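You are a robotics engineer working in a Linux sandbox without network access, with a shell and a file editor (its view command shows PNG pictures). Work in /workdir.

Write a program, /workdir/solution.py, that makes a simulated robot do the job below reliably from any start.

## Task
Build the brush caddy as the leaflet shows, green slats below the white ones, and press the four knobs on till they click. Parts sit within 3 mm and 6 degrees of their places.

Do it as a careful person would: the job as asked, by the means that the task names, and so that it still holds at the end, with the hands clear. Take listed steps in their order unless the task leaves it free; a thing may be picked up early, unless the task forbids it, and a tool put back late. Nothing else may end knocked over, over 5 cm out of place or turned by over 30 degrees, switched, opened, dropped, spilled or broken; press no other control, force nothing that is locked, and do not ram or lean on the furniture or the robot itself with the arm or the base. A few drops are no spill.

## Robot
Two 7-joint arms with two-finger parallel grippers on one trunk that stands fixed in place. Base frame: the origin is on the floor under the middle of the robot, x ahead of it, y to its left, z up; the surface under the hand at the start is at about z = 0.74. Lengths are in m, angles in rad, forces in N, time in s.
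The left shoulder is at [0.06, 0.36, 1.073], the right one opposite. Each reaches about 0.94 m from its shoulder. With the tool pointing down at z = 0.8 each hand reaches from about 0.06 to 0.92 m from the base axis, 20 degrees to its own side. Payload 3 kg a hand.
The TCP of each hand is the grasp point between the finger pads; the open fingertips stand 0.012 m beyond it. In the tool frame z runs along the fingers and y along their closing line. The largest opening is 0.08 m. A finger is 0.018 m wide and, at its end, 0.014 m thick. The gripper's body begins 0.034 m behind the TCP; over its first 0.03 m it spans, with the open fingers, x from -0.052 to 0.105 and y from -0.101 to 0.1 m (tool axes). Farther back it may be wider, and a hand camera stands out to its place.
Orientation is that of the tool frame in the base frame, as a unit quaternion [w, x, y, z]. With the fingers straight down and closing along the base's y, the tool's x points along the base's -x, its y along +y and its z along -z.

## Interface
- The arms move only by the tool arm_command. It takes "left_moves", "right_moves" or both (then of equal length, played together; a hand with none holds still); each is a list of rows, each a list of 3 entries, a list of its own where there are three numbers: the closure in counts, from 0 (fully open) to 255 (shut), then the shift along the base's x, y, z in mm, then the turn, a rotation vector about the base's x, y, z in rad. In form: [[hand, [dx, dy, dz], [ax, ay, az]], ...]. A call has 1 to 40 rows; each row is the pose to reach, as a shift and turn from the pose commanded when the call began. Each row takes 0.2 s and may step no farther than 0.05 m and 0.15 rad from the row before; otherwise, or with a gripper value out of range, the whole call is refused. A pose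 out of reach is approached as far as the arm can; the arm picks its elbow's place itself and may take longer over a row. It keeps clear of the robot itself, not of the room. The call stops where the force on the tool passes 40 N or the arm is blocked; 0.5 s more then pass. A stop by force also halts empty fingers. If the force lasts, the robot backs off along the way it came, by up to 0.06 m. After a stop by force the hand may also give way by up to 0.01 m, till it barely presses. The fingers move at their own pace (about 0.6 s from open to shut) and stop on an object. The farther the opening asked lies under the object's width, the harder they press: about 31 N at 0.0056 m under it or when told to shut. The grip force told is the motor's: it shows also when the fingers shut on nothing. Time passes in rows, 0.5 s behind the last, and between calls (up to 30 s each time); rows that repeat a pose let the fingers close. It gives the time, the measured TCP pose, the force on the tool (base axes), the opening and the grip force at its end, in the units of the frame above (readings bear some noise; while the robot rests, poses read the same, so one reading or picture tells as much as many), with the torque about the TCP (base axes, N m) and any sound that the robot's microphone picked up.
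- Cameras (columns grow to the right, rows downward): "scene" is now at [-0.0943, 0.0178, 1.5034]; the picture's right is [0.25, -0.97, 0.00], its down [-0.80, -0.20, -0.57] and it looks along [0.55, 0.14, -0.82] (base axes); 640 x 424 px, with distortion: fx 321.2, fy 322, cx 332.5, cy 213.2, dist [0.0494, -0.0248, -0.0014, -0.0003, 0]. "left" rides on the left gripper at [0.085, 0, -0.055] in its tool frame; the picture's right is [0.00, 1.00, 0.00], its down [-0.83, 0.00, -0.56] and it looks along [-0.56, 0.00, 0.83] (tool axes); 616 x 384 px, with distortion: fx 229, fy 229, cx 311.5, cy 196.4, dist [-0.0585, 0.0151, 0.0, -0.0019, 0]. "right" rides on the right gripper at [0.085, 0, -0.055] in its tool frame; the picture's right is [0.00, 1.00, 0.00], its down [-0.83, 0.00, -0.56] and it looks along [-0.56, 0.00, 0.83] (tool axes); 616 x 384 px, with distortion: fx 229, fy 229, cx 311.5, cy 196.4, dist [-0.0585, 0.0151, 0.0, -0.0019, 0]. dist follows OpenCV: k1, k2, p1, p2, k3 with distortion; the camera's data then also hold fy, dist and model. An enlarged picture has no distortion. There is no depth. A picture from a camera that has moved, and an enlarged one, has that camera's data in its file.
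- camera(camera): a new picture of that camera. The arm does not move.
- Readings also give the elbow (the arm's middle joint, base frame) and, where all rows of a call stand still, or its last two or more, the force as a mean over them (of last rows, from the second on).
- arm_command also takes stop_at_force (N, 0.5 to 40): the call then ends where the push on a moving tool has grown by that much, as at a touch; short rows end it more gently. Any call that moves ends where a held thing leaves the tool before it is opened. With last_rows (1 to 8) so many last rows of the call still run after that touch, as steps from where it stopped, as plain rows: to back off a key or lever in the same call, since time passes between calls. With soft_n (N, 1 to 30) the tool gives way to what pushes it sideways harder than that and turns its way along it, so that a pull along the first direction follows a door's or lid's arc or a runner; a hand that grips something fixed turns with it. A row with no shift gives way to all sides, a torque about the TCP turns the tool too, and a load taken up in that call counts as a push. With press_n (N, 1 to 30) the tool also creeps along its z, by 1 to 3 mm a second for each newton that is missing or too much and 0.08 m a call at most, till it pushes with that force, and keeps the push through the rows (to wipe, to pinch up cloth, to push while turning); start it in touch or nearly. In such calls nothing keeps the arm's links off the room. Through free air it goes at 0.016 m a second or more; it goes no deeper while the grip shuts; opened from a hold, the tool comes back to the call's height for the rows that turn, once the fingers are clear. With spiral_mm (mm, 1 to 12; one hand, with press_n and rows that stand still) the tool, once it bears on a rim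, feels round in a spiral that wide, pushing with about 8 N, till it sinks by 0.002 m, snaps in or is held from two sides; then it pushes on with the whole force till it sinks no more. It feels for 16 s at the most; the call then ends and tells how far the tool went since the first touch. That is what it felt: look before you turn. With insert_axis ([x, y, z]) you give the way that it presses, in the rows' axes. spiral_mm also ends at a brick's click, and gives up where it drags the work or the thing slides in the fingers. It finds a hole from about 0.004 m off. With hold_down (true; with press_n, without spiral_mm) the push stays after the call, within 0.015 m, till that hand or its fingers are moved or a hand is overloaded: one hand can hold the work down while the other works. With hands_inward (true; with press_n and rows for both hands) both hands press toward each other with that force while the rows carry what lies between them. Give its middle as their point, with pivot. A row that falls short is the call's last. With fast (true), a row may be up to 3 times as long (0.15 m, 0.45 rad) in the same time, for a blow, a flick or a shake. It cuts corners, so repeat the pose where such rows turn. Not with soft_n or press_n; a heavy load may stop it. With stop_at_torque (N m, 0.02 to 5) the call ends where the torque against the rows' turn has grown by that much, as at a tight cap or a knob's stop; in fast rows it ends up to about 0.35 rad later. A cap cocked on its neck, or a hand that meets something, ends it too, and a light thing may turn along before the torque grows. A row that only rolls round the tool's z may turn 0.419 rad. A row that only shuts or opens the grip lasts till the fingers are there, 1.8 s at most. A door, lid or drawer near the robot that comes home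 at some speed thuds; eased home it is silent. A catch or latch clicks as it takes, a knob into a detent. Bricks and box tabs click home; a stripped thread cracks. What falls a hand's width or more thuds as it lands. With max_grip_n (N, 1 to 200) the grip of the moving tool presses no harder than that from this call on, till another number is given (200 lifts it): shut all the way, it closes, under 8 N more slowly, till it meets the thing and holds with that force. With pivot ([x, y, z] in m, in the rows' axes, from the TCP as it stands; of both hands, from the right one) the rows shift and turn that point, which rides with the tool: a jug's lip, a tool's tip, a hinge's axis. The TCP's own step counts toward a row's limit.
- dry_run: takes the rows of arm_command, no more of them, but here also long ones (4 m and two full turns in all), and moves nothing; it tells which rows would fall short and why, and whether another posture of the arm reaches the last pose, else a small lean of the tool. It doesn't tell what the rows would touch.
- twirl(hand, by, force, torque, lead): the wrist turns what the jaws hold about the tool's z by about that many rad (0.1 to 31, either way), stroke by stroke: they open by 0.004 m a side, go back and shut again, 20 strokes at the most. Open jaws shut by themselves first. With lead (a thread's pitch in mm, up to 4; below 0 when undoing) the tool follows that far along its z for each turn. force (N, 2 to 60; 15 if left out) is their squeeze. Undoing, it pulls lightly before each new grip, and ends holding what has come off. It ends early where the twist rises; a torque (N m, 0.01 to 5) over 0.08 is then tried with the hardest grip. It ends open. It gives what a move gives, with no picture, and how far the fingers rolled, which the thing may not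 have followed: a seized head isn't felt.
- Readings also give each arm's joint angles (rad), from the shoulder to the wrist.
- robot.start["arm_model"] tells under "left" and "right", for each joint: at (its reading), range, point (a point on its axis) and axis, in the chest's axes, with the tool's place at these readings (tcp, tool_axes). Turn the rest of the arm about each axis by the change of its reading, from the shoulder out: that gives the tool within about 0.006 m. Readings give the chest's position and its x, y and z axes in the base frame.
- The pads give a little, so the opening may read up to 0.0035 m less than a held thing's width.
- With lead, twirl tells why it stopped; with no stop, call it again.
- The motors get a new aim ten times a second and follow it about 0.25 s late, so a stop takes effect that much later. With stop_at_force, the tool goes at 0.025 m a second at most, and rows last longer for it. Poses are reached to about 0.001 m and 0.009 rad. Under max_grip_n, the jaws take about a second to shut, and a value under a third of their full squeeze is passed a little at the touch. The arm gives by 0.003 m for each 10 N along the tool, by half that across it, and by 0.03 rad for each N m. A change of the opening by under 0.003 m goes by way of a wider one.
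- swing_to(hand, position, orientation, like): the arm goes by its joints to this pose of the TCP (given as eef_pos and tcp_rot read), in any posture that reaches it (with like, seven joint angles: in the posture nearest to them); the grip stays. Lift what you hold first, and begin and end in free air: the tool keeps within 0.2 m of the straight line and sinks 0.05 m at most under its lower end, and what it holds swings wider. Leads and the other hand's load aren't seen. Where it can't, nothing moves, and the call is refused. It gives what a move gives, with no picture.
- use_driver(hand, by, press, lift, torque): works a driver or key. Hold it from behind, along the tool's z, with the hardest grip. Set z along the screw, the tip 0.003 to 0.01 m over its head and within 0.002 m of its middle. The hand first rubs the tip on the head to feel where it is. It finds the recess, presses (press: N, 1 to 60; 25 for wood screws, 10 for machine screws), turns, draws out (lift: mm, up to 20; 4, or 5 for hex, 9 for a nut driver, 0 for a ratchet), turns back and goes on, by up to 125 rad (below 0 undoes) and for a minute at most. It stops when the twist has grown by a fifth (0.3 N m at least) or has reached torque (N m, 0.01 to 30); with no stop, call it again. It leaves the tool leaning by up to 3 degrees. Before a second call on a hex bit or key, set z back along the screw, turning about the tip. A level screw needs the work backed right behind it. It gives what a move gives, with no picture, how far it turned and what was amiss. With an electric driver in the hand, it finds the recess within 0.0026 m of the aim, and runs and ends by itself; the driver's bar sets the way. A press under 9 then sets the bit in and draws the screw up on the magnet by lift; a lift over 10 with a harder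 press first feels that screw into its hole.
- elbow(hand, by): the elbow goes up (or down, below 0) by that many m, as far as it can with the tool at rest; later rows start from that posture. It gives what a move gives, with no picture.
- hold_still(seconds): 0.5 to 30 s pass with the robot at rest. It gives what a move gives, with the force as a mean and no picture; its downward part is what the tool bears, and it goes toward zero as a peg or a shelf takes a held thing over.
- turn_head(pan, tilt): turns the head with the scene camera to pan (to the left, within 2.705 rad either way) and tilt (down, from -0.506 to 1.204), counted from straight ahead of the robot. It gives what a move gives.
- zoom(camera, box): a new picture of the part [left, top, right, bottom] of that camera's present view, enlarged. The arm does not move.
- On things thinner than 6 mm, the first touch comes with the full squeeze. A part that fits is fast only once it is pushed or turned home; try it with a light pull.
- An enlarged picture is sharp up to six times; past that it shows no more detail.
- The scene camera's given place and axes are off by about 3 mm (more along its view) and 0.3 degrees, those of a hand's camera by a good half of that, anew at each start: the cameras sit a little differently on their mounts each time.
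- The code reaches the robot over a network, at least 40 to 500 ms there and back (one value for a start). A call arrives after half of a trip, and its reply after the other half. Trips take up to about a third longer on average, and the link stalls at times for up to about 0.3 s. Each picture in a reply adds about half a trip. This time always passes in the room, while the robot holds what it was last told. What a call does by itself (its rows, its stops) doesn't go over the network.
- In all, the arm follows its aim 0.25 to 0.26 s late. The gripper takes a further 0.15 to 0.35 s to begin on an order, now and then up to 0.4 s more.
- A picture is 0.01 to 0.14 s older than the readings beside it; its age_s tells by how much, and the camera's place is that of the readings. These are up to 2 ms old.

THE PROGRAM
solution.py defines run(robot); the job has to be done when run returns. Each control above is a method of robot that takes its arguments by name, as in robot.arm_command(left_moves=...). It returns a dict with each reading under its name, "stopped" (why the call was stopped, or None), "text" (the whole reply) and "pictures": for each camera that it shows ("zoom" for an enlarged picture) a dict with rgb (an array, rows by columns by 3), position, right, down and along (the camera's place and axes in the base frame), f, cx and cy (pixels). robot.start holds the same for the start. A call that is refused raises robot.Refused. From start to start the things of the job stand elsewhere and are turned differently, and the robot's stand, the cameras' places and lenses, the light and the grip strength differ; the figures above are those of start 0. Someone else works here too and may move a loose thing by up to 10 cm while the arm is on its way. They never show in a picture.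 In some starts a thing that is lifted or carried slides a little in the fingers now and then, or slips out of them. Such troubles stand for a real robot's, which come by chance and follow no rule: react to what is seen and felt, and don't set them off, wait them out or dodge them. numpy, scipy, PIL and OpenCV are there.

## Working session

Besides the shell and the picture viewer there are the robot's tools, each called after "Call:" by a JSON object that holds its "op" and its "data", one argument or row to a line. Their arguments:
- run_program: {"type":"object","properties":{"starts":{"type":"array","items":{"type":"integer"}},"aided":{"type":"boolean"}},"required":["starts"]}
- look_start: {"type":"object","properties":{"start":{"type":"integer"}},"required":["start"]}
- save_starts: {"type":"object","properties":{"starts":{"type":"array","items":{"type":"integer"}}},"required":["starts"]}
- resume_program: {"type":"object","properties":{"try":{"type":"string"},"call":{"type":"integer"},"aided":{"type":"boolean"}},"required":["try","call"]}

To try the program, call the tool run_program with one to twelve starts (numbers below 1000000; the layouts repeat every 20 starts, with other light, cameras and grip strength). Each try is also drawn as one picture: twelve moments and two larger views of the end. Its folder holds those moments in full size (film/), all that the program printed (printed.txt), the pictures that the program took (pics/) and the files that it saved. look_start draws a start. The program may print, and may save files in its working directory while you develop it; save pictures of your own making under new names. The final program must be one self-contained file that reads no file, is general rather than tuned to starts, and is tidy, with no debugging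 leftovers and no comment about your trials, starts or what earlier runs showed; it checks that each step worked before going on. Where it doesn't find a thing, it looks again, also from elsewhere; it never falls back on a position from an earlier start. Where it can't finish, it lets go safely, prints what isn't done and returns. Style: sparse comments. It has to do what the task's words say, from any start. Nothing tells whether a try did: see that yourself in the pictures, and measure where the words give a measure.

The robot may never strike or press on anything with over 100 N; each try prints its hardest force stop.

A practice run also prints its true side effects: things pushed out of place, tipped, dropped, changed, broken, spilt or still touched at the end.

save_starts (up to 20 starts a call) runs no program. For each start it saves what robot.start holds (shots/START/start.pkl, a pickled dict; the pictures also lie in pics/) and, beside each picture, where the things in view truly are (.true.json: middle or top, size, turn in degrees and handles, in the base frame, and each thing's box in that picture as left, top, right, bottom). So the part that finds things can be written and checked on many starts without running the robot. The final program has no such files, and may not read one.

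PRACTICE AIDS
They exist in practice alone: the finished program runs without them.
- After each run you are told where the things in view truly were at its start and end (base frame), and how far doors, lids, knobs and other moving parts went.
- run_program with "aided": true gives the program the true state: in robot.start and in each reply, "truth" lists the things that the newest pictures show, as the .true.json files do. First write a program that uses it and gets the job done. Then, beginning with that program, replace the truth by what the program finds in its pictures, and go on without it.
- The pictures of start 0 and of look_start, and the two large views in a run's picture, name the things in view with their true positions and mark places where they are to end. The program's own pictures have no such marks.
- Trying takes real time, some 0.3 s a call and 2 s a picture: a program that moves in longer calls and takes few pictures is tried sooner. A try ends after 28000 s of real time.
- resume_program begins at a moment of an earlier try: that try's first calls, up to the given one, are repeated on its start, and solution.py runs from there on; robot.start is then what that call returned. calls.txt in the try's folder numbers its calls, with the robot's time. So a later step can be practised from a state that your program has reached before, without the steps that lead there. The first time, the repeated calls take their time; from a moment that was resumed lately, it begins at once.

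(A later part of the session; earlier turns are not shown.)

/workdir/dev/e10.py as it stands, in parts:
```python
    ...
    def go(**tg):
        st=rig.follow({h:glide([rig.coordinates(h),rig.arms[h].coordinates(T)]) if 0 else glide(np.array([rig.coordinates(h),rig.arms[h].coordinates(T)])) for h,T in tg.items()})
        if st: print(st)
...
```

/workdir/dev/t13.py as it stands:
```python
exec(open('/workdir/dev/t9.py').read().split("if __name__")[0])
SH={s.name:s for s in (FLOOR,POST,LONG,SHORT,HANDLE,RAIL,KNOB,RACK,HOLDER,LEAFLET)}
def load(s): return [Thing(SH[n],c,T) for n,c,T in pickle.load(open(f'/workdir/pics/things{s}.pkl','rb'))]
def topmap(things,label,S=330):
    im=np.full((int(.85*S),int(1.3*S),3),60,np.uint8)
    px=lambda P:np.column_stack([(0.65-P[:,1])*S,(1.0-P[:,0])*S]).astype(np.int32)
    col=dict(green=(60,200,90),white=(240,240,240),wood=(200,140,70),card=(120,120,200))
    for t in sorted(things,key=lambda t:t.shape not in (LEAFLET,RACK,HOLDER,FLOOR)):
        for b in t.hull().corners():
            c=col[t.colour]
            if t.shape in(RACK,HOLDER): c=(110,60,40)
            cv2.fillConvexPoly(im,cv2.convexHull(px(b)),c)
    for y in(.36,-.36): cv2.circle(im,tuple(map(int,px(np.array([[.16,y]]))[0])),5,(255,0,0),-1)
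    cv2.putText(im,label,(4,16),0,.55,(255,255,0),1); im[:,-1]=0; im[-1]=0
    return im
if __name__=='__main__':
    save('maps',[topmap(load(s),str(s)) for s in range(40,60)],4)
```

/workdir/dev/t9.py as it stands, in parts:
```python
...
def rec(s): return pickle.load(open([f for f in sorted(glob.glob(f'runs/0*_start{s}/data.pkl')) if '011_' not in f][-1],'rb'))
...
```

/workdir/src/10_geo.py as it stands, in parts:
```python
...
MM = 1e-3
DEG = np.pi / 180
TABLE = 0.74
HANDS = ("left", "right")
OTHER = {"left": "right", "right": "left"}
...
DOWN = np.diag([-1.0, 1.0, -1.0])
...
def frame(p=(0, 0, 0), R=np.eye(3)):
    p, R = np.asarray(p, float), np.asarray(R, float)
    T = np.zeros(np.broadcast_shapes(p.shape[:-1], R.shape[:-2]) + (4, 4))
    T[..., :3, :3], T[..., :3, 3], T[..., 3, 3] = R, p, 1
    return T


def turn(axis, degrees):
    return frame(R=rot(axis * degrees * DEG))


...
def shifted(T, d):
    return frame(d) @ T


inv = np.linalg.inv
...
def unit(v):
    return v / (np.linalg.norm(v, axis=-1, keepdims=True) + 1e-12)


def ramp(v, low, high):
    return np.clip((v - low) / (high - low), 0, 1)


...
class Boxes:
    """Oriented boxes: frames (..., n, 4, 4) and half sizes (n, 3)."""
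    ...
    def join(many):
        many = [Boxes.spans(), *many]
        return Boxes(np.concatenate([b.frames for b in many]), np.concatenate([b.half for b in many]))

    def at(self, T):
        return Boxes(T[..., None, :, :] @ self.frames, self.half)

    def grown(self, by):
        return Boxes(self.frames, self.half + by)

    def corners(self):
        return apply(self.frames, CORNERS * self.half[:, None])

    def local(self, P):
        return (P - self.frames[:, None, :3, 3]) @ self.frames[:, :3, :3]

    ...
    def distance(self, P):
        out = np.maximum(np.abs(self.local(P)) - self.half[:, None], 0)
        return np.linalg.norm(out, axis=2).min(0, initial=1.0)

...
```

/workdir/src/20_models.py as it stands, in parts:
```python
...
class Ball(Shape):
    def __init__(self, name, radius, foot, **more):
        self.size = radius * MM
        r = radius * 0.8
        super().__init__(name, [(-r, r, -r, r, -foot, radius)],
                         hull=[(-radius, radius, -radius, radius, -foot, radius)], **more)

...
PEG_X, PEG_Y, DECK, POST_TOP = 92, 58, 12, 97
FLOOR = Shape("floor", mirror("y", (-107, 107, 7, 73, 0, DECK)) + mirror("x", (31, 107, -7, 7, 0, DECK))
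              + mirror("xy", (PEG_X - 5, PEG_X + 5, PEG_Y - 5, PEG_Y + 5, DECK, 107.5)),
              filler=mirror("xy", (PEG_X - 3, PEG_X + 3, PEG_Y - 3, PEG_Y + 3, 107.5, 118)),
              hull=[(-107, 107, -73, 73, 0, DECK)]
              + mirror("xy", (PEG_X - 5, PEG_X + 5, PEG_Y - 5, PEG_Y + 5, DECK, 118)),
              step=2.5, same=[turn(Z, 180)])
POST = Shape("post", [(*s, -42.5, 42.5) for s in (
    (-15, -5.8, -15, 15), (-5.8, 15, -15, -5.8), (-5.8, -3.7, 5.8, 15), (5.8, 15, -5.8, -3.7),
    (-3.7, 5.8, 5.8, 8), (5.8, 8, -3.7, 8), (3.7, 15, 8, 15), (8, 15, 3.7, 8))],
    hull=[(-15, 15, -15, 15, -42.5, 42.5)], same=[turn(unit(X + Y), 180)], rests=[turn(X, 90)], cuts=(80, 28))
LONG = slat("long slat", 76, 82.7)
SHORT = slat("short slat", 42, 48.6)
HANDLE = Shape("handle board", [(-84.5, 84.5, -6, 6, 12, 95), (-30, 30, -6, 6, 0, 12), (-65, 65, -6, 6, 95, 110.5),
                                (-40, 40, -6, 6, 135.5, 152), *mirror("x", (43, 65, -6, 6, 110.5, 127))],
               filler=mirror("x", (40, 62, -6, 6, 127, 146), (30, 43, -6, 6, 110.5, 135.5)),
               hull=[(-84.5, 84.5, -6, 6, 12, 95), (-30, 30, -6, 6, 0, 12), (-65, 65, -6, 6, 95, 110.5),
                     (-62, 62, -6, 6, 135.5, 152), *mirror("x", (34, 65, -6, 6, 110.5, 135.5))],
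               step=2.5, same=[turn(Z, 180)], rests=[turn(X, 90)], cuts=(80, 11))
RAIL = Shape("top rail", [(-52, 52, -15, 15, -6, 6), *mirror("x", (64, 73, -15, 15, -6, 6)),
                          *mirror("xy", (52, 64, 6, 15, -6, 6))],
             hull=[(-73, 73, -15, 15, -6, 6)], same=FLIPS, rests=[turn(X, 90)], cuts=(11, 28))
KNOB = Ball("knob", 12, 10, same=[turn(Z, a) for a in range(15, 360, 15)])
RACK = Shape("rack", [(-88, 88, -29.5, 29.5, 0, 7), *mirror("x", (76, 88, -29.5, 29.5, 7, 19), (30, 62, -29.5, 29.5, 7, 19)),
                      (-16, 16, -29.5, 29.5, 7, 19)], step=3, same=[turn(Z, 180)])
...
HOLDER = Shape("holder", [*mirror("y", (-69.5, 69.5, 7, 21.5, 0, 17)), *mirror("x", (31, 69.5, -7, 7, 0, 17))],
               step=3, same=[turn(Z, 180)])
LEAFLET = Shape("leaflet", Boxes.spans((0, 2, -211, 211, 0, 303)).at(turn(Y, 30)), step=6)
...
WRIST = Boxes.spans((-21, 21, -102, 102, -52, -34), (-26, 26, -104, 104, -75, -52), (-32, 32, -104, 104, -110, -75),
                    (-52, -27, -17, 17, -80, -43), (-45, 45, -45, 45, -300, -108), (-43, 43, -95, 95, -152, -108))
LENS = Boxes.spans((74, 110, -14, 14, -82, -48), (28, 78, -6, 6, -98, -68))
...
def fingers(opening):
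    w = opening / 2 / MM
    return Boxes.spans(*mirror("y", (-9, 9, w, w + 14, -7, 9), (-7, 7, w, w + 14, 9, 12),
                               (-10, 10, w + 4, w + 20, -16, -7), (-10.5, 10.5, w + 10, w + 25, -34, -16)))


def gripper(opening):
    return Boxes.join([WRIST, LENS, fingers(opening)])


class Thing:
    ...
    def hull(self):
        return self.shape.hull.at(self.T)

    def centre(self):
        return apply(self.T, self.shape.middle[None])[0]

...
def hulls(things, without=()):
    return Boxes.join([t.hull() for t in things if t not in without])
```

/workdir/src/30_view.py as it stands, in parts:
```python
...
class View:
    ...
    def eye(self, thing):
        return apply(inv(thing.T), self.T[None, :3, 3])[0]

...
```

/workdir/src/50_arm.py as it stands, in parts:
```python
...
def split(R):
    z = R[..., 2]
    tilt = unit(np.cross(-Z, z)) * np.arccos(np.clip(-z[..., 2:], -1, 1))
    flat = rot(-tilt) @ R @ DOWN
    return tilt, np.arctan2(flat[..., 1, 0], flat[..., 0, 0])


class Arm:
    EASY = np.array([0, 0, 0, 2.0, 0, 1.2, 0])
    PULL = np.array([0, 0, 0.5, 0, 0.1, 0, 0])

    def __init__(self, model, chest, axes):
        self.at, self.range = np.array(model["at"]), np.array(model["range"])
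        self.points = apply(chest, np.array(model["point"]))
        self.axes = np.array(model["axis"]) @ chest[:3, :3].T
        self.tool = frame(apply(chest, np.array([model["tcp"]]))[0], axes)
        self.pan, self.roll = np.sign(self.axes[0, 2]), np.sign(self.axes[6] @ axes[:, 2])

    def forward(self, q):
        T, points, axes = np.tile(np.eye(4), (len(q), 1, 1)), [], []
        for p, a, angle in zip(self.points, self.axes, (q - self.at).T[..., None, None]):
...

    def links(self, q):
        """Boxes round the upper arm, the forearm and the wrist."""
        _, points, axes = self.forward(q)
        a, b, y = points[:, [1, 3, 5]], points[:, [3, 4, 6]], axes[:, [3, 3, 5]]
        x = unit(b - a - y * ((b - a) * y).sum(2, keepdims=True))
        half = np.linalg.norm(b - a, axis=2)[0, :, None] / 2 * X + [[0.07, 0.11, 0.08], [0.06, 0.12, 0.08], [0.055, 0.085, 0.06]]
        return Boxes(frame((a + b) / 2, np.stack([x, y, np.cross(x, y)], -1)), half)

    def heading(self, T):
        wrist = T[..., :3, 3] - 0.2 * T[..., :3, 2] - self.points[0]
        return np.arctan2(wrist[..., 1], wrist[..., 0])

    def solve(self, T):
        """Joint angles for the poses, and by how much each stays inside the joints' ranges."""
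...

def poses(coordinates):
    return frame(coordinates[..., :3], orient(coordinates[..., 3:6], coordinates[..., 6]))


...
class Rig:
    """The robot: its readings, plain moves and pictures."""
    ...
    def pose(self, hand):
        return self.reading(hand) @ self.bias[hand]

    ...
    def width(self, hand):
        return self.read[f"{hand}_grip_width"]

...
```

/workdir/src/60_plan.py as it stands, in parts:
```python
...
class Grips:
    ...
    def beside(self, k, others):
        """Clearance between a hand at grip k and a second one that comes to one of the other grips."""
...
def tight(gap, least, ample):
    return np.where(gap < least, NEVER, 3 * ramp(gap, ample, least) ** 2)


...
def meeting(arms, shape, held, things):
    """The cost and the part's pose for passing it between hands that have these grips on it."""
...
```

View /workdir/pics/maps.png

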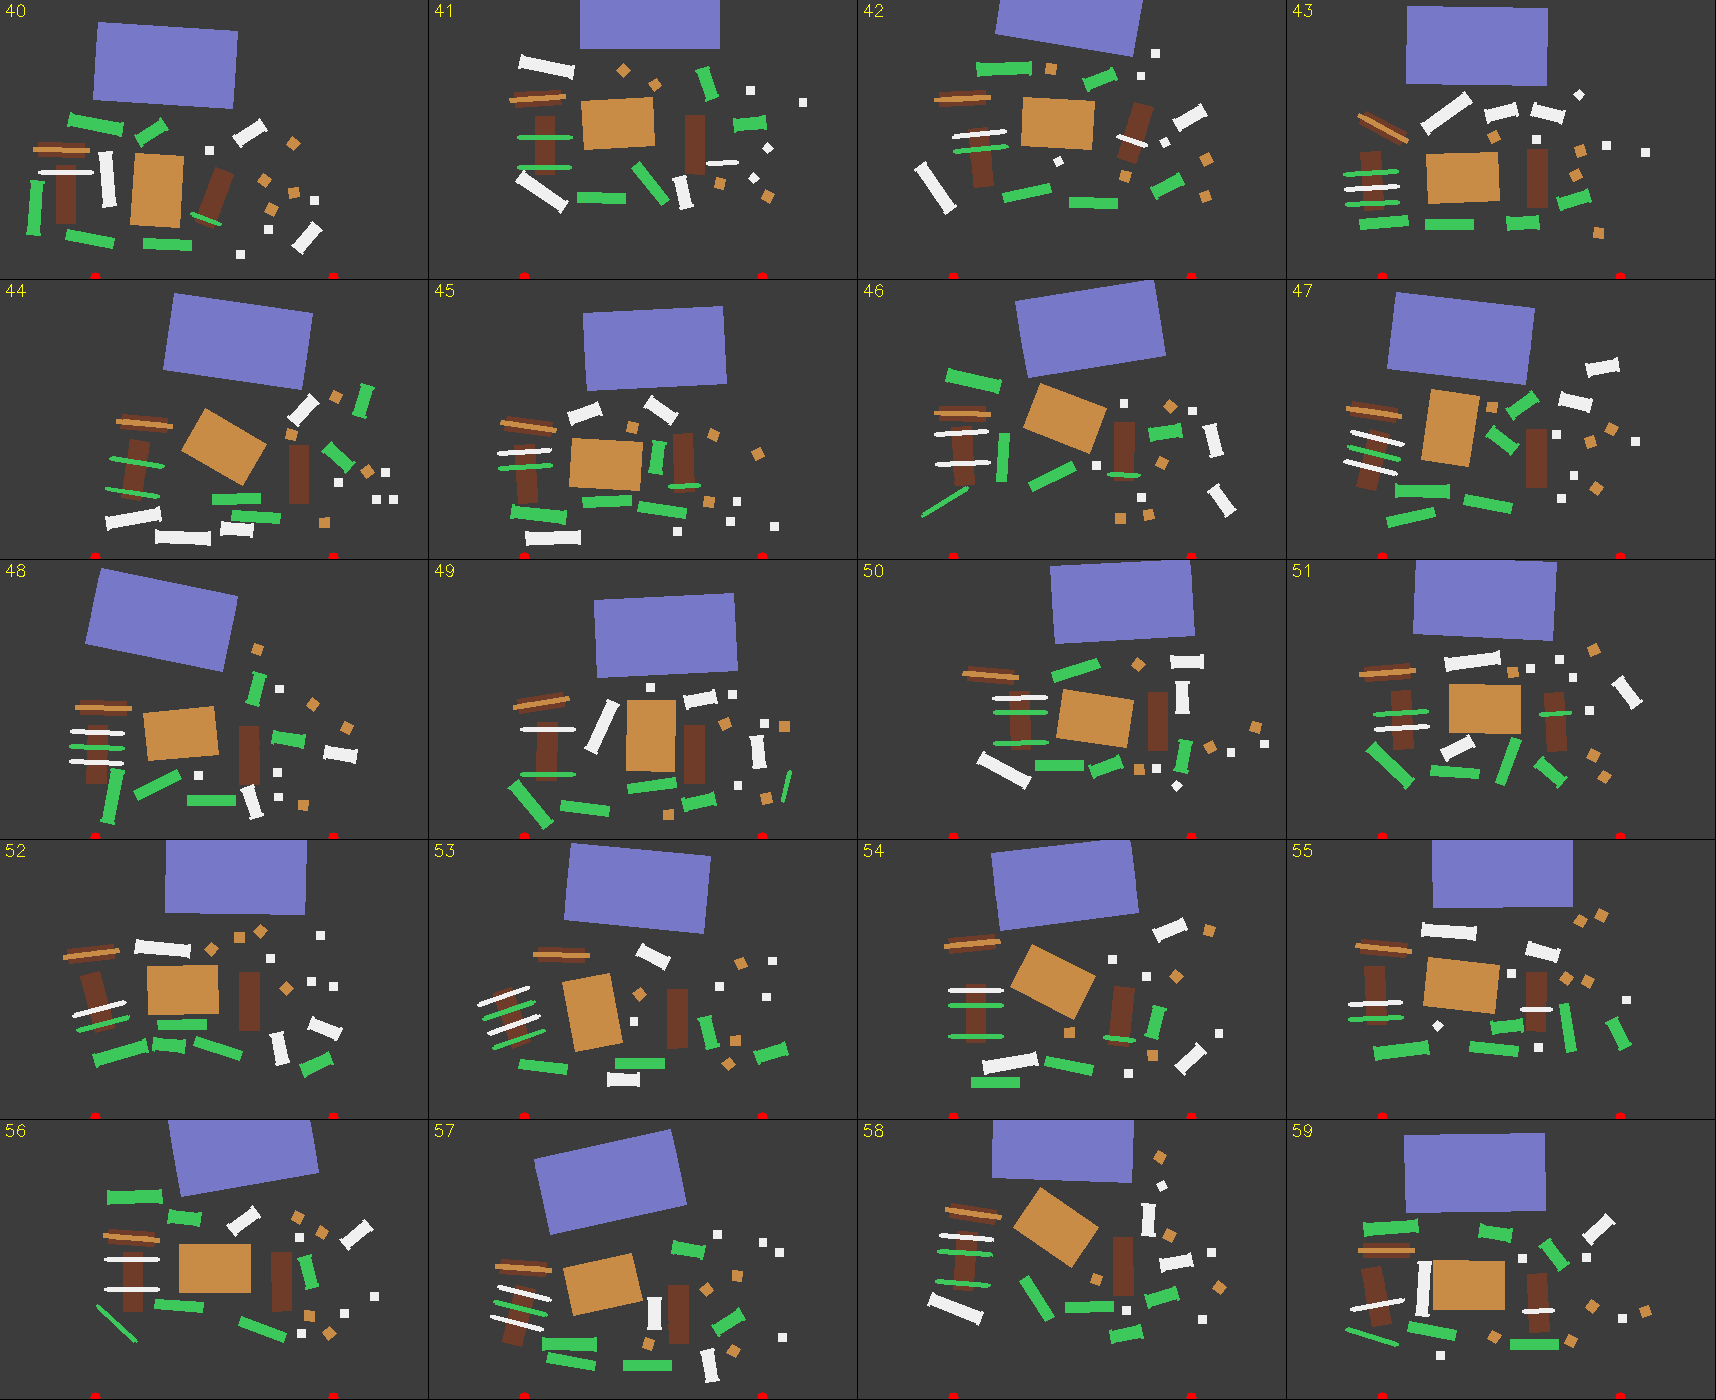

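```bash
cd /workdir; cat > dev/t14.py <<'E'
exec(open('/workdir/dev/t13.py').read().split("if __name__")[0])
class R: start=rec(48)['start']
arms=Rig(R).arms
things=load(48)
for shape in (LONG,SHORT):
    g=GRIPS[shape]
    def desc(k):
        T=g.T[k]; return f"w{g.width[k]*1000:.0f} p{(T[:3,3]*1000).round()} z{T[:3,2].round(2)} x{T[:3,0].round(2)}"
    flat=[k for k in range(g.kinds) if g.width[k]>.02 and g.cost[k]<NEVER]
    up=np.array([k for k in range(len(g.T)) if g.width[k]<.02 and g.cost[k]<NEVER and abs(g.T[k,0,3])<.02])
    print(shape.name,len(flat),len(up),g.kinds)
    res=[]
    t0=time.time()
    for k in flat:
        gap=g.beside(k,up); c=g.cost[k]+g.cost[up]+tight(gap,4*MM,12*MM); j=c.argmin(); res.append((c[j],k,up[j],gap[j]))
    print(time.time()-t0)
    for c,k,j,gap in sorted(res)[:4]:
        print(round(c,1),desc(k),'|',desc(j),round(gap*1000,1))
        t0=time.time(); print(meeting(arms,shape,{'left':g.T[k],'right':g.T[j]},things)[0],time.time()-t0)
a=arms['right']; print(a.points,a.axes,a.range,a.at)
E
python3 dev/t14.py
```

```text
Traceback (most recent call last):
  File "/workdir/dev/t14.py", line 1, in <module>
    exec(open('/workdir/dev/t13.py').read().split("if __name__")[0])
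    ~~~~^^^^^^^^^^^^^^^^^^^^^^^^^^^^^^^^^^^^^^^^^^^^^^^^^^^^^^^^^^^^
  File "<string>", line 1
    exec(open('/workdir/dev/t9.py').read().split("
                                                 ^
SyntaxError: unterminated string literal (detected at line 1)
```

```bash
cd /workdir; cat >> dev/tl.py <<'E'
def rec(s): return pickle.load(open([f for f in sorted(glob.glob(f'/workdir/runs/0*_start{s}/data.pkl')) if '011_' not in f][-1],'rb'))
SH={s.name:s for s in (FLOOR,POST,LONG,SHORT,HANDLE,RAIL,KNOB,RACK,HOLDER,LEAFLET)}
def load(s): return [Thing(SH[n],c,T) for n,c,T in pickle.load(open(f'/workdir/pics/things{s}.pkl','rb'))]
def armsof(s):
    class R: start=rec(s)['start']
    return Rig(R).arms
def topmap(things,label,S=330):
    im=np.full((int(.85*S),int(1.3*S),3),60,np.uint8)
    px=lambda P:np.column_stack([(0.65-P[:,1])*S,(1.0-P[:,0])*S]).astype(np.int32)
    col=dict(green=(60,200,90),white=(240,240,240),wood=(200,140,70),card=(120,120,200))
    for t in sorted(things,key=lambda t:t.shape not in (LEAFLET,RACK,HOLDER,FLOOR)):
        for b in t.hull().corners():
            c=col[t.colour]
            if t.shape in(RACK,HOLDER): c=(110,60,40)
            cv2.fillConvexPoly(im,cv2.convexHull(px(b)),c)
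    cv2.putText(im,label,(4,16),0,.55,(255,255,0),1); im[:,-1]=0; im[-1]=0
    return im
E
sed -i "1s/.*/exec(open('\/workdir\/dev\/tl.py').read())/" dev/t14.py; python3 dev/t14.py
```

```text
long slat 100 80 208
1.086219310760498
1.0 w35 p[43. -9.  0.] z[-0.17  0.98 -0.  ] x[-0.98 -0.17  0.  ] | w12 p[-11.   0. -14.] z[0.17 0.   0.98] x[ 0.98  0.   -0.17] 16.4
1000000.0 0.2584836483001709
1.0 w35 p[-43.  -9.   0.] z[ 0.17  0.98 -0.  ] x[-0.98  0.17 -0.  ] | w12 p[11.  0. 14.] z[-0.17  0.   -0.98] x[-0.98  0.    0.17] 16.4
1000000.0 0.23904180526733398
1.2 w35 p[-53.  -9.   0.] z[ 0.17  0.98 -0.  ] x[-0.98  0.17 -0.  ] | w12 p[11.  0. 14.] z[ 0.  0. -1.] x[-1.  0.  0.] 13.5
1000000.0 0.23718500137329102
1.2 w35 p[53. -9.  0.] z[-0.17  0.98 -0.  ] x[-0.98 -0.17  0.  ] | w12 p[-11.   0. -14.] z[-0.  0.  1.] x[1. 0. 0.] 13.5
1000000.0 0.24236702919006348
short slat 55 84 112
0.6991300582885742
1.2 w35 p[-31.  -9.   0.] z[ 0.17  0.98 -0.  ] x[-0.98  0.17 -0.  ] | w12 p[ 10.   0. -13.] z[-0.34  0.    0.94] x[0.94 0.   0.34] 14.7
1000000.0 0.25708508491516113
1.2 w35 p[31. -9.  0.] z[-0.17  0.98 -0.  ] x[-0.98 -0.17  0.  ] | w12 p[-10.   0.  14.] z[ 0.34  0.   -0.94] x[-0.94  0.   -0.34] 14.7
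1000000.0 0.23523974418640137
1.2 w35 p[-31.  -9.   0.] z[ 0.34  0.94 -0.  ] x[-0.94  0.34 -0.  ] | w12 p[10.  0. 14.] z[-0.17  0.   -0.98] x[-0.98  0.    0.17] 14.7
1000000.0 0.23878693580627441
1.2 w35 p[31. -9.  0.] z[-0.34  0.94 -0.  ] x[-0.94 -0.34  0.  ] | w12 p[-10.   0.  14.] z[ 0.17  0.   -0.98] x[-0.98  0.   -0.17] 14.7
1000000.0 0.24140119552612305
[[ 0.06 -0.36  1.07]
 [ 0.06 -0.36  1.07]
 [-0.06 -0.37  1.36]
 [ 0.01 -0.36  1.4 ]
 [ 0.39 -0.3   1.3 ]
 [ 0.39 -0.3   1.3 ]
 [ 0.48 -0.29  1.19]] [[ 0.    0.    1.  ]
 [-0.08  1.    0.  ]
 [-0.38 -0.03  0.92]
 [-0.16  0.99 -0.03]
 [ 0.89  0.13 -0.44]
 [-0.14  0.99  0.  ]
 [ 0.   -0.   -1.  ]] [[-2.86  2.86]
 [-1.73  1.73]
 [-2.86  2.86]
 [ 0.1   3.04]
 [-2.86  2.86]
 [-0.58  3.12]
 [-3.65  2.08]] [ 0.08 -0.39  0.08  2.42  0.04  1.11  0.14]
```

```bash
cd /workdir; cat >> dev/t14.py <<'E'
held={'left':g.T[k],'right':g.T[j]}
wrist = {h: T[:3, 3] - 0.2 * T[:3, 2] for h, T in held.items()}
across = unit(wrist["left"] - wrist["right"])
middle = (held["left"][:3, 3] + held["right"][:3, 3]) / 2
ahead = unit(np.cross(across, wrist["left"] + wrist["right"] - 2 * middle + 0.01 * held["left"][:3, 0]))
basis = inv(frame(middle, np.column_stack([ahead, across, np.cross(ahead, across)])))
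T=frame([.46,0,.95])@basis
L={}
for h in HANDS:
    tool=T@held[h]; q,room=arms[h].solve(tool[None]); print(h,tool[:3].round(2).tolist(),q,room); L[h]=arms[h].links(q); print(L[h].frames[0,:,:3,3],L[h].half)
    print(gripper(0.05).at(tool).gap(Boxes.join([hulls(things),BASES])))
print(L['left'].gap(Boxes(L['right'].frames[0],L['right'].half)))
print(tight(np.array([0.03,0.029]),0.025,0.03))
E
python3 dev/t14.py | tail -22
```

```text
 [-1.73  1.73]
 [-2.86  2.86]
 [ 0.1   3.04]
 [-2.86  2.86]
 [-0.58  3.12]
 [-3.65  2.08]] [ 0.08 -0.39  0.08  2.42  0.04  1.11  0.14]
left [[0.97, -0.26, -0.05, 0.45], [-0.21, -0.65, -0.73, 0.02], [0.15, 0.71, -0.68, 0.95]] [[0.6  0.04 0.01 2.46 1.39 0.69 2.31]] [-0.23]
[[0.1  0.33 1.23]
 [0.26 0.22 1.26]
 [0.42 0.11 1.07]] [[0.23 0.11 0.08]
 [0.26 0.12 0.08]
 [0.12 0.09 0.06]]
0.03
right [[0.92, -0.38, 0.1, 0.47], [-0.33, -0.61, 0.72, -0.02], [-0.21, -0.7, -0.69, 0.95]] [[ 0.62  0.07  0.01  2.42  1.54  0.55 -3.43]] [0.22]
[[ 0.1  -0.33  1.23]
 [ 0.27 -0.21  1.25]
 [ 0.43 -0.11  1.07]] [[0.23 0.11 0.08]
 [0.26 0.12 0.08]
 [0.12 0.09 0.06]]
0.03
[-0.04]
[0.   0.12]
```

```bash
cd /workdir; python3 - <<'E'
s=open('src/50_arm.py').read()
a=s.index("    def links(self, q):"); b=s.index("    def heading(self, T):")
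s=s[:a]+'''    def limbs(self, q):
        """Middles of balls, GIRTH in radius, that fill the arm from the shoulder to the wrist."""
        tool, points, _ = self.forward(q)
        chain = np.stack([points[:, 1], points[:, 3], points[:, 4], tool[:, :3, 3] - 0.21 * tool[:, :3, 2]], 1)
        return np.maximum(1 - np.abs(self.ALONG[:, None] - np.arange(4)), 0) @ chain

'''+s[b:]
s=s.replace('''    PULL = np.array([0, 0, 0.5, 0, 0.1, 0, 0])
''','''    PULL = np.array([0, 0, 0.5, 0, 0.1, 0, 0])
    ALONG = np.array([0.3, 0.65, 1, 1.25, 1.5, 1.75, 2, 3])
    GIRTH = np.array([0.1, 0.1, 0.12, 0.1, 0.1, 0.11, 0.11, 0.07])
''')
s=s.replace('''def poses(coordinates):''','''def limb_gap(a, b):
    return (np.linalg.norm(a[:, :, None] - b[:, None], axis=3) - Arm.GIRTH[:, None] - Arm.GIRTH).min((1, 2))


def limb_room(limbs, room):
    """Free distance between the forearm and the table or the boxes."""
    balls = limbs[:, 3:]
    free = np.minimum(room.distance(balls.reshape(-1, 3)).reshape(balls.shape[:2]), balls[..., 2] - TABLE)
    return (free - Arm.GIRTH[3:]).min(1)


def poses(coordinates):''')
open('src/50_arm.py','w').write(s)
E
cat > dev/t15.py <<'E'
exec(open('/workdir/dev/tl.py').read())
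arms=armsof(48)
# room of one hand at the meeting place, by camera side, pitch and yaw
for x,z in ((.36,.9),(.5,.94)):
  for cam in (0,180):
    for lean in (-25,0,25):
        row=[]
        for pitch in (-40,-20,0,20,40):
            for yaw in (-25,0,25):
                T=frame([x,0,z],Rotation.from_euler('ZY',[yaw,pitch],degrees=True).as_matrix())@turn(X,45)@turn(Y,lean)@frame(R=DOWN)@turn(Z,cam)
                row.append(arms['right'].solve(T[None])[1][0])
        print(x,cam,lean,' | '.join(' '.join(f'{v:5.2f}' for v in row[i:i+3]) for i in range(0,15,3)))
T=np.tile(frame([.5,0,.9],DOWN),(200,1,1)); t0=time.time(); arms['right'].solve(T); print(time.time()-t0)
t0=time.time(); arms['right'].solve(T[:1]); print(time.time()-t0)
E
python3 dev/t15.py
```

```text
0.36 0 -25 -0.20 -1.00 -1.00 | -0.28 -1.00  0.35 | -0.47 -1.00  0.37 | -1.00  0.14  0.42 |  0.10  0.38  0.55
0.36 0 0 -0.56 -1.00  0.39 | -1.00  0.24  0.44 | -1.00  0.36  0.52 |  0.36  0.49  0.65 |  0.43  0.59  0.81
0.36 0 25 -0.72  0.20  0.48 |  0.20  0.48  0.60 |  0.45  0.58  0.77 |  0.49  0.71  0.96 |  0.56  0.83  1.12
0.36 180 -25 -0.20 -1.00 -1.00 | -0.28 -1.00  0.35 | -0.47 -1.00  0.33 | -1.00 -0.27 -0.17 |  0.10  0.38  0.33
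0.36 180 0 -0.56 -1.00  0.39 | -1.00  0.24  0.29 | -1.00 -0.24 -0.26 |  0.04  0.12  0.08 |  0.35  0.40  0.36
0.36 180 25 -0.72  0.20  0.22 | -0.24 -0.27 -0.21 |  0.00  0.01 -0.06 |  0.17  0.20  0.17 |  0.30  0.38  0.38
0.5 0 -25 -0.48 -1.00  0.47 | -0.51 -1.00  0.53 | -1.00  0.12  0.44 | -0.10  0.24  0.58 |  0.20  0.54  0.86
0.5 0 0 -1.00  0.27  0.56 | -0.70  0.27  0.61 |  0.14  0.49  0.82 |  0.45  0.78  1.08 |  0.76  1.00  1.18
0.5 0 25 -0.01  0.33  0.67 |  0.32  0.66  0.97 |  0.67  0.98  1.23 |  0.87  1.15  1.04 |  0.95  1.08  0.84
0.5 180 -25 -0.48 -1.00  0.47 | -0.51 -1.00  0.53 | -1.00  0.12  0.00 | -0.10  0.14  0.05 |  0.20  0.54  0.46
0.5 180 0 -1.00  0.27  0.56 | -0.70  0.06  0.04 | -0.06 -0.04 -0.13 |  0.36  0.32  0.22 |  0.60  0.58  0.50
0.5 180 25 -0.14 -0.10  0.03 |  0.04 -0.07 -0.23 |  0.24  0.17  0.05 |  0.39  0.38  0.30 |  0.54  0.59  0.57
0.016657590866088867
0.006407976150512695
```

```bash
cd /workdir; cat > src/60_plan.py <<'E'


# ---------------------------------------------------------------- grips and plans

SPARE = 3.5 * MM
BERTH = 18 * MM
NEVER = 1e6


class Grips:
    """All ways to hold a shape: tool frames in its frame. Grips of one kind differ only by a symmetry."""

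    def __init__(self, shape, ways):
        ways = [(T, w * MM, cost) for T, w, cost in ways if gripper(w * MM + 2 * SPARE).at(T).gap(shape.hull) > 2 * MM]
        T, width, cost = map(np.array, zip(*ways))
        n = len(shape.same)
        self.shape, self.kinds = shape, len(T)
        self.T = (shape.same[:, None] @ T).reshape(-1, 4, 4)
        self.width, self.cost = np.tile(width, n), np.tile(cost, n).astype(float)
        self.kind = np.tile(np.arange(len(T)), n)

    def beside(self, k, others):
        """Clearance between a hand at grip k and a second one that comes to one of the other grips."""
        backs = frame([[0, 0, 0], [0, 0, -0.03]])
        first = Boxes.join([gripper(self.width[k] + 2 * SPARE).at(self.T[k] @ back) for back in backs])
        gap = np.zeros(len(others))
        for w in np.unique(self.width[others]):
            some = self.width[others] == w
            gap[some] = gripper(w + 2 * SPARE).at(self.T[others[some]] @ backs[:, None]).gap(first, 0.015).min(0)
        return gap


def way(basis, x, z, lean, width, cost):
    """A grip from above, closing along y, in the given basis of the part's frame."""
    return basis @ frame([x * MM, 0, z * MM]) @ turn(Y, lean) @ frame(R=DOWN), width, cost + (lean / 25) ** 2


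def tips(lean):
    return 12 * np.cos(lean * DEG) + 7 * abs(np.sin(lean * DEG)) + 1.8


def board_grips(shape, basis, reach, height, pitch):
    offsets = np.linspace(-reach, reach, 2 * round(reach / pitch) + 1)
    ways = [way(basis, x, height / 2 - 4, lean, 12, (x / 35) ** 2) for x in offsets for lean in range(-30, 31, 10)]
    ways += [way(basis, s * (reach + 4), height / 2 - 7, s * lean, 12, 2) for s in (-1, 1) for lean in (40, 50, 60, 68)]
    ways += [way(basis @ turn(X, 90), x, tips(lean) - 6, lean, height, (x / 55) ** 2)
             for x in offsets for lean in range(-40, 41, 10)]
    return Grips(shape, ways)


def post_grips():
    ways = [way(turn(Z, yaw), 0, 35.5, lean, 30, 0) for yaw in range(0, 360, 90) for lean in range(-30, 31, 15)]
    ways += [way(turn(Z, yaw), 0, z, lean, 30, cost - (lean / 25) ** 2) for yaw in range(0, 360, 90) for z in (30, 10)
             for lean, cost in ((45, 4), (-45, 4), (60, 5), (-60, 5), (90, 3), (-90, 3))]
    return Grips(POST, ways)


def handle_grips():
    ways = [way(np.eye(4), x, 146, lean, 12, (x / 12) ** 2) for x in range(-30, 31, 15) for lean in range(-30, 31, 15)]
    ways += [way(turn(X, side), x, 0, lean, 16.5, 3) for side in (90, -90) for x in (-22, 0, 22) for lean in (-20, 0, 20)]
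    return Grips(HANDLE, [(shifted(T, 143.7 * MM * Z - T[:3, 2] * 8 * MM) if w != 12 else T, w, c) for T, w, c in ways])


GRIPS = {POST: post_grips(), HANDLE: handle_grips(), RAIL: board_grips(RAIL, turn(X, 90), 60, 30, 10),
         LONG: board_grips(LONG, np.eye(4), 64, 35, 11), SHORT: board_grips(SHORT, np.eye(4), 31, 35, 10),
         KNOB: Grips(KNOB, [way(np.eye(4), 0, tips(lean) - 9.5, lean, 24, 0) for lean in (0, -12, 12, 24)])}


class Slot:
    """A part's place in the floor's frame. entry: how far it slides in; slack: how far it may slide by itself."""

    def __init__(self, shape, colour, place, yaw, entry, slack):
        self.shape, self.colour, self.thing = shape, colour, None
        self.T = frame(np.array(place) * MM) @ turn(Z, yaw)
        self.entry, self.slack = entry * MM, slack * MM

    def __str__(self):
        return str(Thing(self.shape, self.colour, None))


def leaflet_steps():
    corners = [(-PEG_X, -PEG_Y, 0), (PEG_X, -PEG_Y, 90), (PEG_X, PEG_Y, 180), (-PEG_X, PEG_Y, 270)]

    def slats(colour, z):
        return [Slot(shape, colour, (s * x, s * y, z), yaw, POST_TOP - z + 21, 24 if colour == "green" else 12)
                for shape, x, y, yaw in ((LONG, 0, PEG_Y, 0), (SHORT, PEG_X, 0, 90)) for s in (-1, 1)]

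    return [[Slot(POST, "wood", (x, y, DECK + 42.5), yaw, 106, 12) for x, y, yaw in corners],
            slats("green", DECK + 21), slats("white", DECK + 63),
            [Slot(HANDLE, "wood", (0, 0, 0), 0, POST_TOP, 1)],
            [Slot(RAIL, "green", (s * PEG_X, 0, POST_TOP + 6), 90, 21, 3) for s in (-1, 1)],
            [Slot(KNOB, "white", (x, y, POST_TOP + 22), 0, 9, 0) for x, y, _ in corners]]


def tight(gap, least, ample):
    return np.where(gap < least, NEVER, 3 * ramp(gap, ample, least) ** 2)


def obstacles(things, without=()):
    return Boxes.join([hulls(things, without), BASES])


def clearance(tools, opening, room):
    """Free distance round the hand at each pose, the body being given a wider berth than the fingers."""
    body = Boxes.join([WRIST, LENS]).grown(2 * MM).at(tools)
    jaws = fingers(opening).at(tools)
    gap = np.minimum(body.gap(room, 0.01), jaws.gap(room, 0.01))
    gap = np.minimum(gap, body.lowest() - TABLE)
    return np.where(jaws.lowest() < TABLE + 0.8 * MM, -1, gap)


def strain(arm, tools, room):
    """What it costs an arm to be at each pose."""
    if not len(tools):
        return np.zeros(0)
    q, play = arm.solve(tools)
    across = tools[:, 1, 3] * -np.sign(arm.points[0, 1])
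    return tight(play, 0.1, 0.4) + tight(limb_room(arm.limbs(q), room), 0, 0.02) + 4 * ramp(across, 0.15, 0.5)


def access(grips, T, room, spare):
    """What it costs to come to each grip on a part at T from straight above."""
    tools = T @ grips.T
    cost = grips.cost + NEVER * (tools[:, 2, 2] > -0.3)
    for w in np.unique(grips.width):
        some = np.flatnonzero((grips.width == w) & (cost < NEVER))
        if len(some):
            column = shifted(tools[some], np.array([0, 0.02, 0.05, 0.1])[:, None, None] * Z)
            cost[some] += tight(clearance(column, w + 2 * spare, room).min(0), 1.2 * MM, 8 * MM)
    return cost


def reached(arms, cost, tools, room, rise):
    some = np.flatnonzero(cost < NEVER)
    out = {h: cost.copy() for h in HANDS}
    for h in HANDS:
        out[h][some] += np.maximum(*(strain(arms[h], shifted(tools[some], Z * up), room) for up in (0, rise)))
    return out


def pick_costs(arms, thing, things):
    """For each hand, the cost of taking the thing by each grip."""
    grips, room = GRIPS[thing.shape], obstacles(things, [thing])
    return reached(arms, access(grips, thing.T, room, SPARE), thing.T @ grips.T, room, 0.1)


class Seating:
    """The cost of putting a part into a slot by each grip, and how far above its seat it is then let go."""

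    def __init__(self, arms, slot, floor, things):
        self.grips, room = GRIPS[slot.shape], obstacles(things)
        shorts = np.array([s for s in (0, 3, 6, 10, 14, 19, 24) if s * MM <= slot.slack]) * MM
        costs = np.array([access(self.grips, shifted(floor.T @ slot.T, s * Z), room, 3 * MM) + s / (8 * MM) for s in shorts])
        self.short = shorts[costs.argmin(0)]
        self.cost = reached(arms, costs.min(0), floor.T @ slot.T @ self.grips.T, room, slot.entry + 0.03)
        self.ends = {h: c.reshape(-1, self.grips.kinds).min(0)[self.grips.kind] for h, c in self.cost.items()}

    def grip_like(self, hand, k):
        return np.where(self.grips.kind == self.grips.kind[k], self.cost[hand], np.inf).argmin()


def meeting(arms, shape, held, things):
    """For pairs of grips, one for each hand: the cost of passing the part between them, and its pose then."""
    left, right = held["left"], held["right"]
    middle = (left + right)[:, :3, 3] / 2
    across = unit((left - right)[:, :3, 3] - 0.2 * (left - right)[:, :3, 2])
    ahead = unit(np.cross((left + right)[:, :3, 2] + 0.01 * left[:, :3, 0], across))
    basis = inv(frame(middle, np.stack([ahead, across, np.cross(ahead, across)], -1)))
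    spots = itertools.product((0.34, 0.42, 0.5), (-0.12, 0, 0.12), (0.9, 0.95, 1.0)) if len(left) == 1 else [(0.42, 0, 1.0)]
    grid = np.array([(*p, yaw, pitch) for p in spots for yaw in (-20, 0, 20) for pitch in (0, 20, 40)])
    T = frame(grid[:, :3], Rotation.from_euler("ZY", grid[:, 3:], degrees=True).as_matrix())[:, None] @ basis
    floor, room = next(t for t in things if t.shape is FLOOR), obstacles(things)
    cost = (np.abs(grid[:, 3:]).sum(1) / 80 + (grid[:, 2] - 0.9) * 8 + np.abs(grid[:, 1]) * 2
            + 2 * ramp(np.linalg.norm(grid[:, :2] - floor.T[:2, 3], axis=1), 0.22, 0.08))
    cost = cost[:, None] + tight(shape.hull.at(T).gap(room), 0.025, 0.03)
    limbs = {}
    for back, h in itertools.product((0.09, 0), HANDS):
        tools = (T @ held[h] @ frame([0, 0, -back])).reshape(-1, 4, 4)
        more = tight(gripper(0.05).at(tools).gap(room), 0.025, 0.03) + strain(arms[h], tools, room) / 2
        cost += more.reshape(cost.shape)
        limbs[h] = arms[h].limbs(arms[h].solve(tools)[0])
    cost += tight(limb_gap(*limbs.values()), 0.01, 0.05).reshape(cost.shape)
    return cost.min(0), T[cost.argmin(0), np.arange(len(left))]


def passes(arms, shape, hand, starts, ends, things, many):
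    """The likeliest passes from this hand to the other: their costs and the two grips."""
    grips = GRIPS[shape]
    usable, pairs = np.flatnonzero(ends < NEVER / 2), []
    for k in np.argsort(starts)[:30]:
        if starts[k] < NEVER / 2 and len(usable):
            cost = starts[k] + ends[usable] + tight(grips.beside(k, usable), 4 * MM, 12 * MM) + 6
            cost += 3 * ramp(grips.T[usable, :3, 2] @ grips.T[k, :3, 2], 0, -1)
            pairs += [(cost[j], k, usable[j]) for j in np.argsort(cost)[:many] if cost[j] < NEVER / 2]
    if not pairs:
        return []
    cost, k, j = map(np.array, zip(*sorted(pairs)[:80]))
    cost += meeting(arms, shape, {hand: grips.T[k], OTHER[hand]: grips.T[j]}, things)[0]
    return sorted(p for p in zip(cost, k, j) if p[0] < NEVER / 2)


def relay(arms, shape, hand, starts, ends, things, depth):
    """The cheapest way from a grip of this hand to one that seats the part: its cost and each hand with its grip."""
    grips, other = GRIPS[shape], OTHER[hand]
    k = (starts + ends[hand]).argmin()
    best = starts[k] + ends[hand][k], [(hand, k)]
    if depth and best[0] > starts.min() + ends[other].min() + 8:
        for cost, k, j in passes(arms, shape, hand, starts, ends[other], things, 8)[:1]:
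            best = min(best, (cost, [(hand, k), (other, j)]))
    if depth > 1 and best[0] > NEVER / 2 > ends[hand].min():
        first = {}
        for cost, k, j in passes(arms, shape, hand, starts, grips.cost / 8, things, 40):
            first.setdefault(j, (cost, k))
        middle = np.array([first.get(j, (NEVER,))[0] for j in range(len(starts))])
        for cost, j, last in passes(arms, shape, other, middle, ends[hand], things, 8)[:1]:
            best = cost, [(hand, first[j][1]), (other, j), (hand, last)]
    return best
E
python3 - <<'E'
s=open('/workdir/src/10_geo.py').read()
s=s.replace('''    def local(self, P):''','''    def lowest(self):
        return (self.frames[..., 2, 3] - (np.abs(self.frames[..., 2, :3]) * self.half).sum(-1)).min(-1)

    def local(self, P):''')
open('/workdir/src/10_geo.py','w').write(s)
s=open('/workdir/src/20_models.py').read()
s=s.replace('''hull=[(-radius, radius, -radius, radius, -foot, radius)], **more)''','''hull=[(-radius, radius, -radius, radius, -foot, radius)], **more)''')
open('/workdir/src/20_models.py','w').write(s)
E
cat > dev/t12.py <<'E'
exec(open('/workdir/dev/tl.py').read())
if len(sys.argv)<3: print({s.name:len(g.T) for s,g in GRIPS.items()})
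def desc(shape,k):
    g=GRIPS[shape]; T=g.T[g.kind[k]]; return f"w{g.width[k]*1000:.0f}x{T[0,3]*1000:.0f}l{np.degrees(np.arcsin(-T[0,2])):.0f}"
for s in map(int,sys.argv[1:]):
    arms=armsof(s); things=load(s)
    floor=[t for t in things if t.shape is FLOOR][0]; placed=[]; t0=time.time(); out=[]
    for step in leaflet_steps():
        while any(not sl.thing for sl in step):
            sl=next(x for x in step if not x.thing); opts=[]
            seat=Seating(arms,sl,floor,things)
            parts=[t for t in things if t not in placed and (t.shape,t.colour)==(sl.shape,sl.colour)]
            st={t:pick_costs(arms,t,things) for t in parts}
            for depth in (1,2):
                opts=[(*relay(arms,t.shape,h,st[t][h],seat.ends,[x for x in things if x is not t],depth),t) for t in parts for h in HANDS]
                c,ch,t=min(opts,key=lambda o:o[0])
                if c<NEVER/2: break
            if c>NEVER/2: out.append(f"FAIL {t} {t.centre().round(2)} pick{[min(99,round(st[t][h].min())) for h in HANDS]} place{[min(99,round(seat.ends[h].min())) for h in HANDS]}")
            elif len(ch)>2 or c>17 or (len(ch)==1 and c>9) or len(sys.argv)<3: out.append(f"{t} {c:.1f} "+'>'.join(h[0]+desc(t.shape,k) for h,k in ch)+f" s{seat.short[seat.grip_like(*ch[-1])]*1000:.0f}")
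            sl.thing=t; t.T=floor.T@sl.T; placed.append(t)
    print(s,round(time.time()-t0),'s', ' | '.join(out),flush=True)
E
python3 dev/t12.py 48
```

```text
{'post': 120, 'handle board': 76, 'top rail': 808, 'long slat': 764, 'short slat': 448, 'knob': 96}
48 18 s post 0.9 rw30x0l-0 s3 | post 1.2 rw30x0l15 s3 | post 1.0 rw30x0l-0 s3 | post 2.6 lw30x0l0 s3 | green long slat 3.0 lw12x-11l20 s3 | green long slat 15.3 rw35x11l20>lw12x-43l-0 s14 | green short slat 13.4 rw35x31l20>lw12x-10l-10 s19 | green short slat 15.5 rw35x31l10>lw12x-10l-10 s19 | white long slat 2.4 rw12x0l-0 s0 | white long slat 15.1 lw12x68l50>rw12x-32l-0 s0 | white short slat 10.5 lw35x31l20>rw12x-10l-10 s0 | white short slat 10.7 rw35x21l30>lw12x-10l-10 s0 | handle board 0.0 lw12x0l-0 s0 | top rail 1.8 lw30x30l10 s0 | top rail 1.6 rw30x30l10 s0 | knob 3.0 rw24x0l12 s0 | knob 2.6 lw24x0l-0 s0 | knob 2.8 lw24x0l-0 s0 | knob 5.1 rw24x0l-0 s0
```

```bash
cd /workdir; export OMP_NUM_THREADS=1; (python3 dev/t12.py 40 41 42 43 44 45 46 47 48 49 > /tmp/a.txt 2>&1 &) ; python3 dev/t12.py 50 51 52 53 54 55 56 57 58 59; sleep 15; cat /tmp/a.txt
```

```text
50 15 s FAIL top rail [ 0.67 -0.01  0.75] pick[99, 99] place[1, 1]
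51 13 s FAIL white long slat [0.69 0.09 0.75] pick[99, 99] place[0, 0]
52 16 s FAIL white long slat [0.67 0.16 0.75] pick[99, 99] place[0, 0] | FAIL top rail [0.44 0.1  0.75] pick[99, 99] place[1, 1]
53 10 s FAIL green short slat [ 0.42 -0.2   0.75] pick[1, 1] place[99, 99] | FAIL white short slat [0.27 0.06 0.75] pick[99, 99] place[4, 4]
54 18 s 
55 19 s green short slat 20.3 lw35x0l10>rw35x31l40>lw12x-10l-0 s19 | FAIL white long slat [0.72 0.16 0.75] pick[99, 99] place[0, 0] | FAIL knob [ 0.59 -0.03  0.75] pick[99, 99] place[2, 2]
56 10 s FAIL green long slat [0.77 0.24 0.75] pick[99, 99] place[1, 1] | FAIL green short slat [0.7  0.09 0.75] pick[99, 99] place[2, 3] | FAIL white long slat [0.58 0.25 0.77] pick[99, 99] place[0, 0]
57 14 s FAIL white long slat [0.47 0.36 0.77] pick[99, 99] place[0, 0]
58 21 s 
59 9 s FAIL green long slat [0.67 0.33 0.75] pick[99, 99] place[1, 1] | FAIL green short slat [0.66 0.02 0.75] pick[99, 99] place[3, 3] | FAIL white long slat [0.49 0.24 0.75] pick[99, 99] place[0, 0]
40 13 s FAIL green short slat [0.6  0.19 0.75] pick[99, 99] place[4, 3] | FAIL white long slat [0.46 0.32 0.75] pick[99, 99] place[0, 0] | FAIL white long slat [0.48 0.45 0.77] pick[99, 99] place[0, 1] | FAIL top rail [0.28 0.38 0.75] pick[99, 99] place[1, 1]
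41 15 s FAIL white long slat [0.8  0.29 0.75] pick[99, 99] place[0, 0]
42 15 s FAIL green long slat [0.79 0.21 0.75] pick[99, 99] place[1, 1] | green short slat 18.8 rw35x0l-0>lw12x-35l-68>rw12x-10l-0 s19 | white long slat 13.5 rw12x-64l-10 s10
43 19 s FAIL top rail [0.32 0.16 0.75] pick[99, 99] place[1, 1]
44 16 s top rail 9.8 lw30x60l40 s3
45 10 s green long slat 17.1 rw35x-43l-0>lw12x-53l10 s6 | FAIL green short slat [ 0.46 -0.04  0.75] pick[99, 99] place[3, 3] | FAIL white long slat [0.22 0.27 0.75] pick[99, 99] place[0, 0] | FAIL white short slat [0.59 0.18 0.75] pick[99, 99] place[0, 1] | FAIL top rail [0.33 0.11 0.75] pick[99, 99] place[1, 1]
46 11 s FAIL green long slat [0.69 0.3  0.75] pick[99, 99] place[1, 1]
47 14 s FAIL white long slat [0.52 0.38 0.77] pick[99, 99] place[0, 1]
48 18 s 
49 14 s green short slat 17.6 rw12x10l30>lw12x-21l10 s24 | white short slat 19.2 rw35x0l10>lw12x31l20 s10 | FAIL top rail [ 0.32 -0.03  0.75] pick[99, 99] place[1, 1] | FAIL knob [ 0.61 -0.02  0.75] pick[99, 99] place[2, 2]
```

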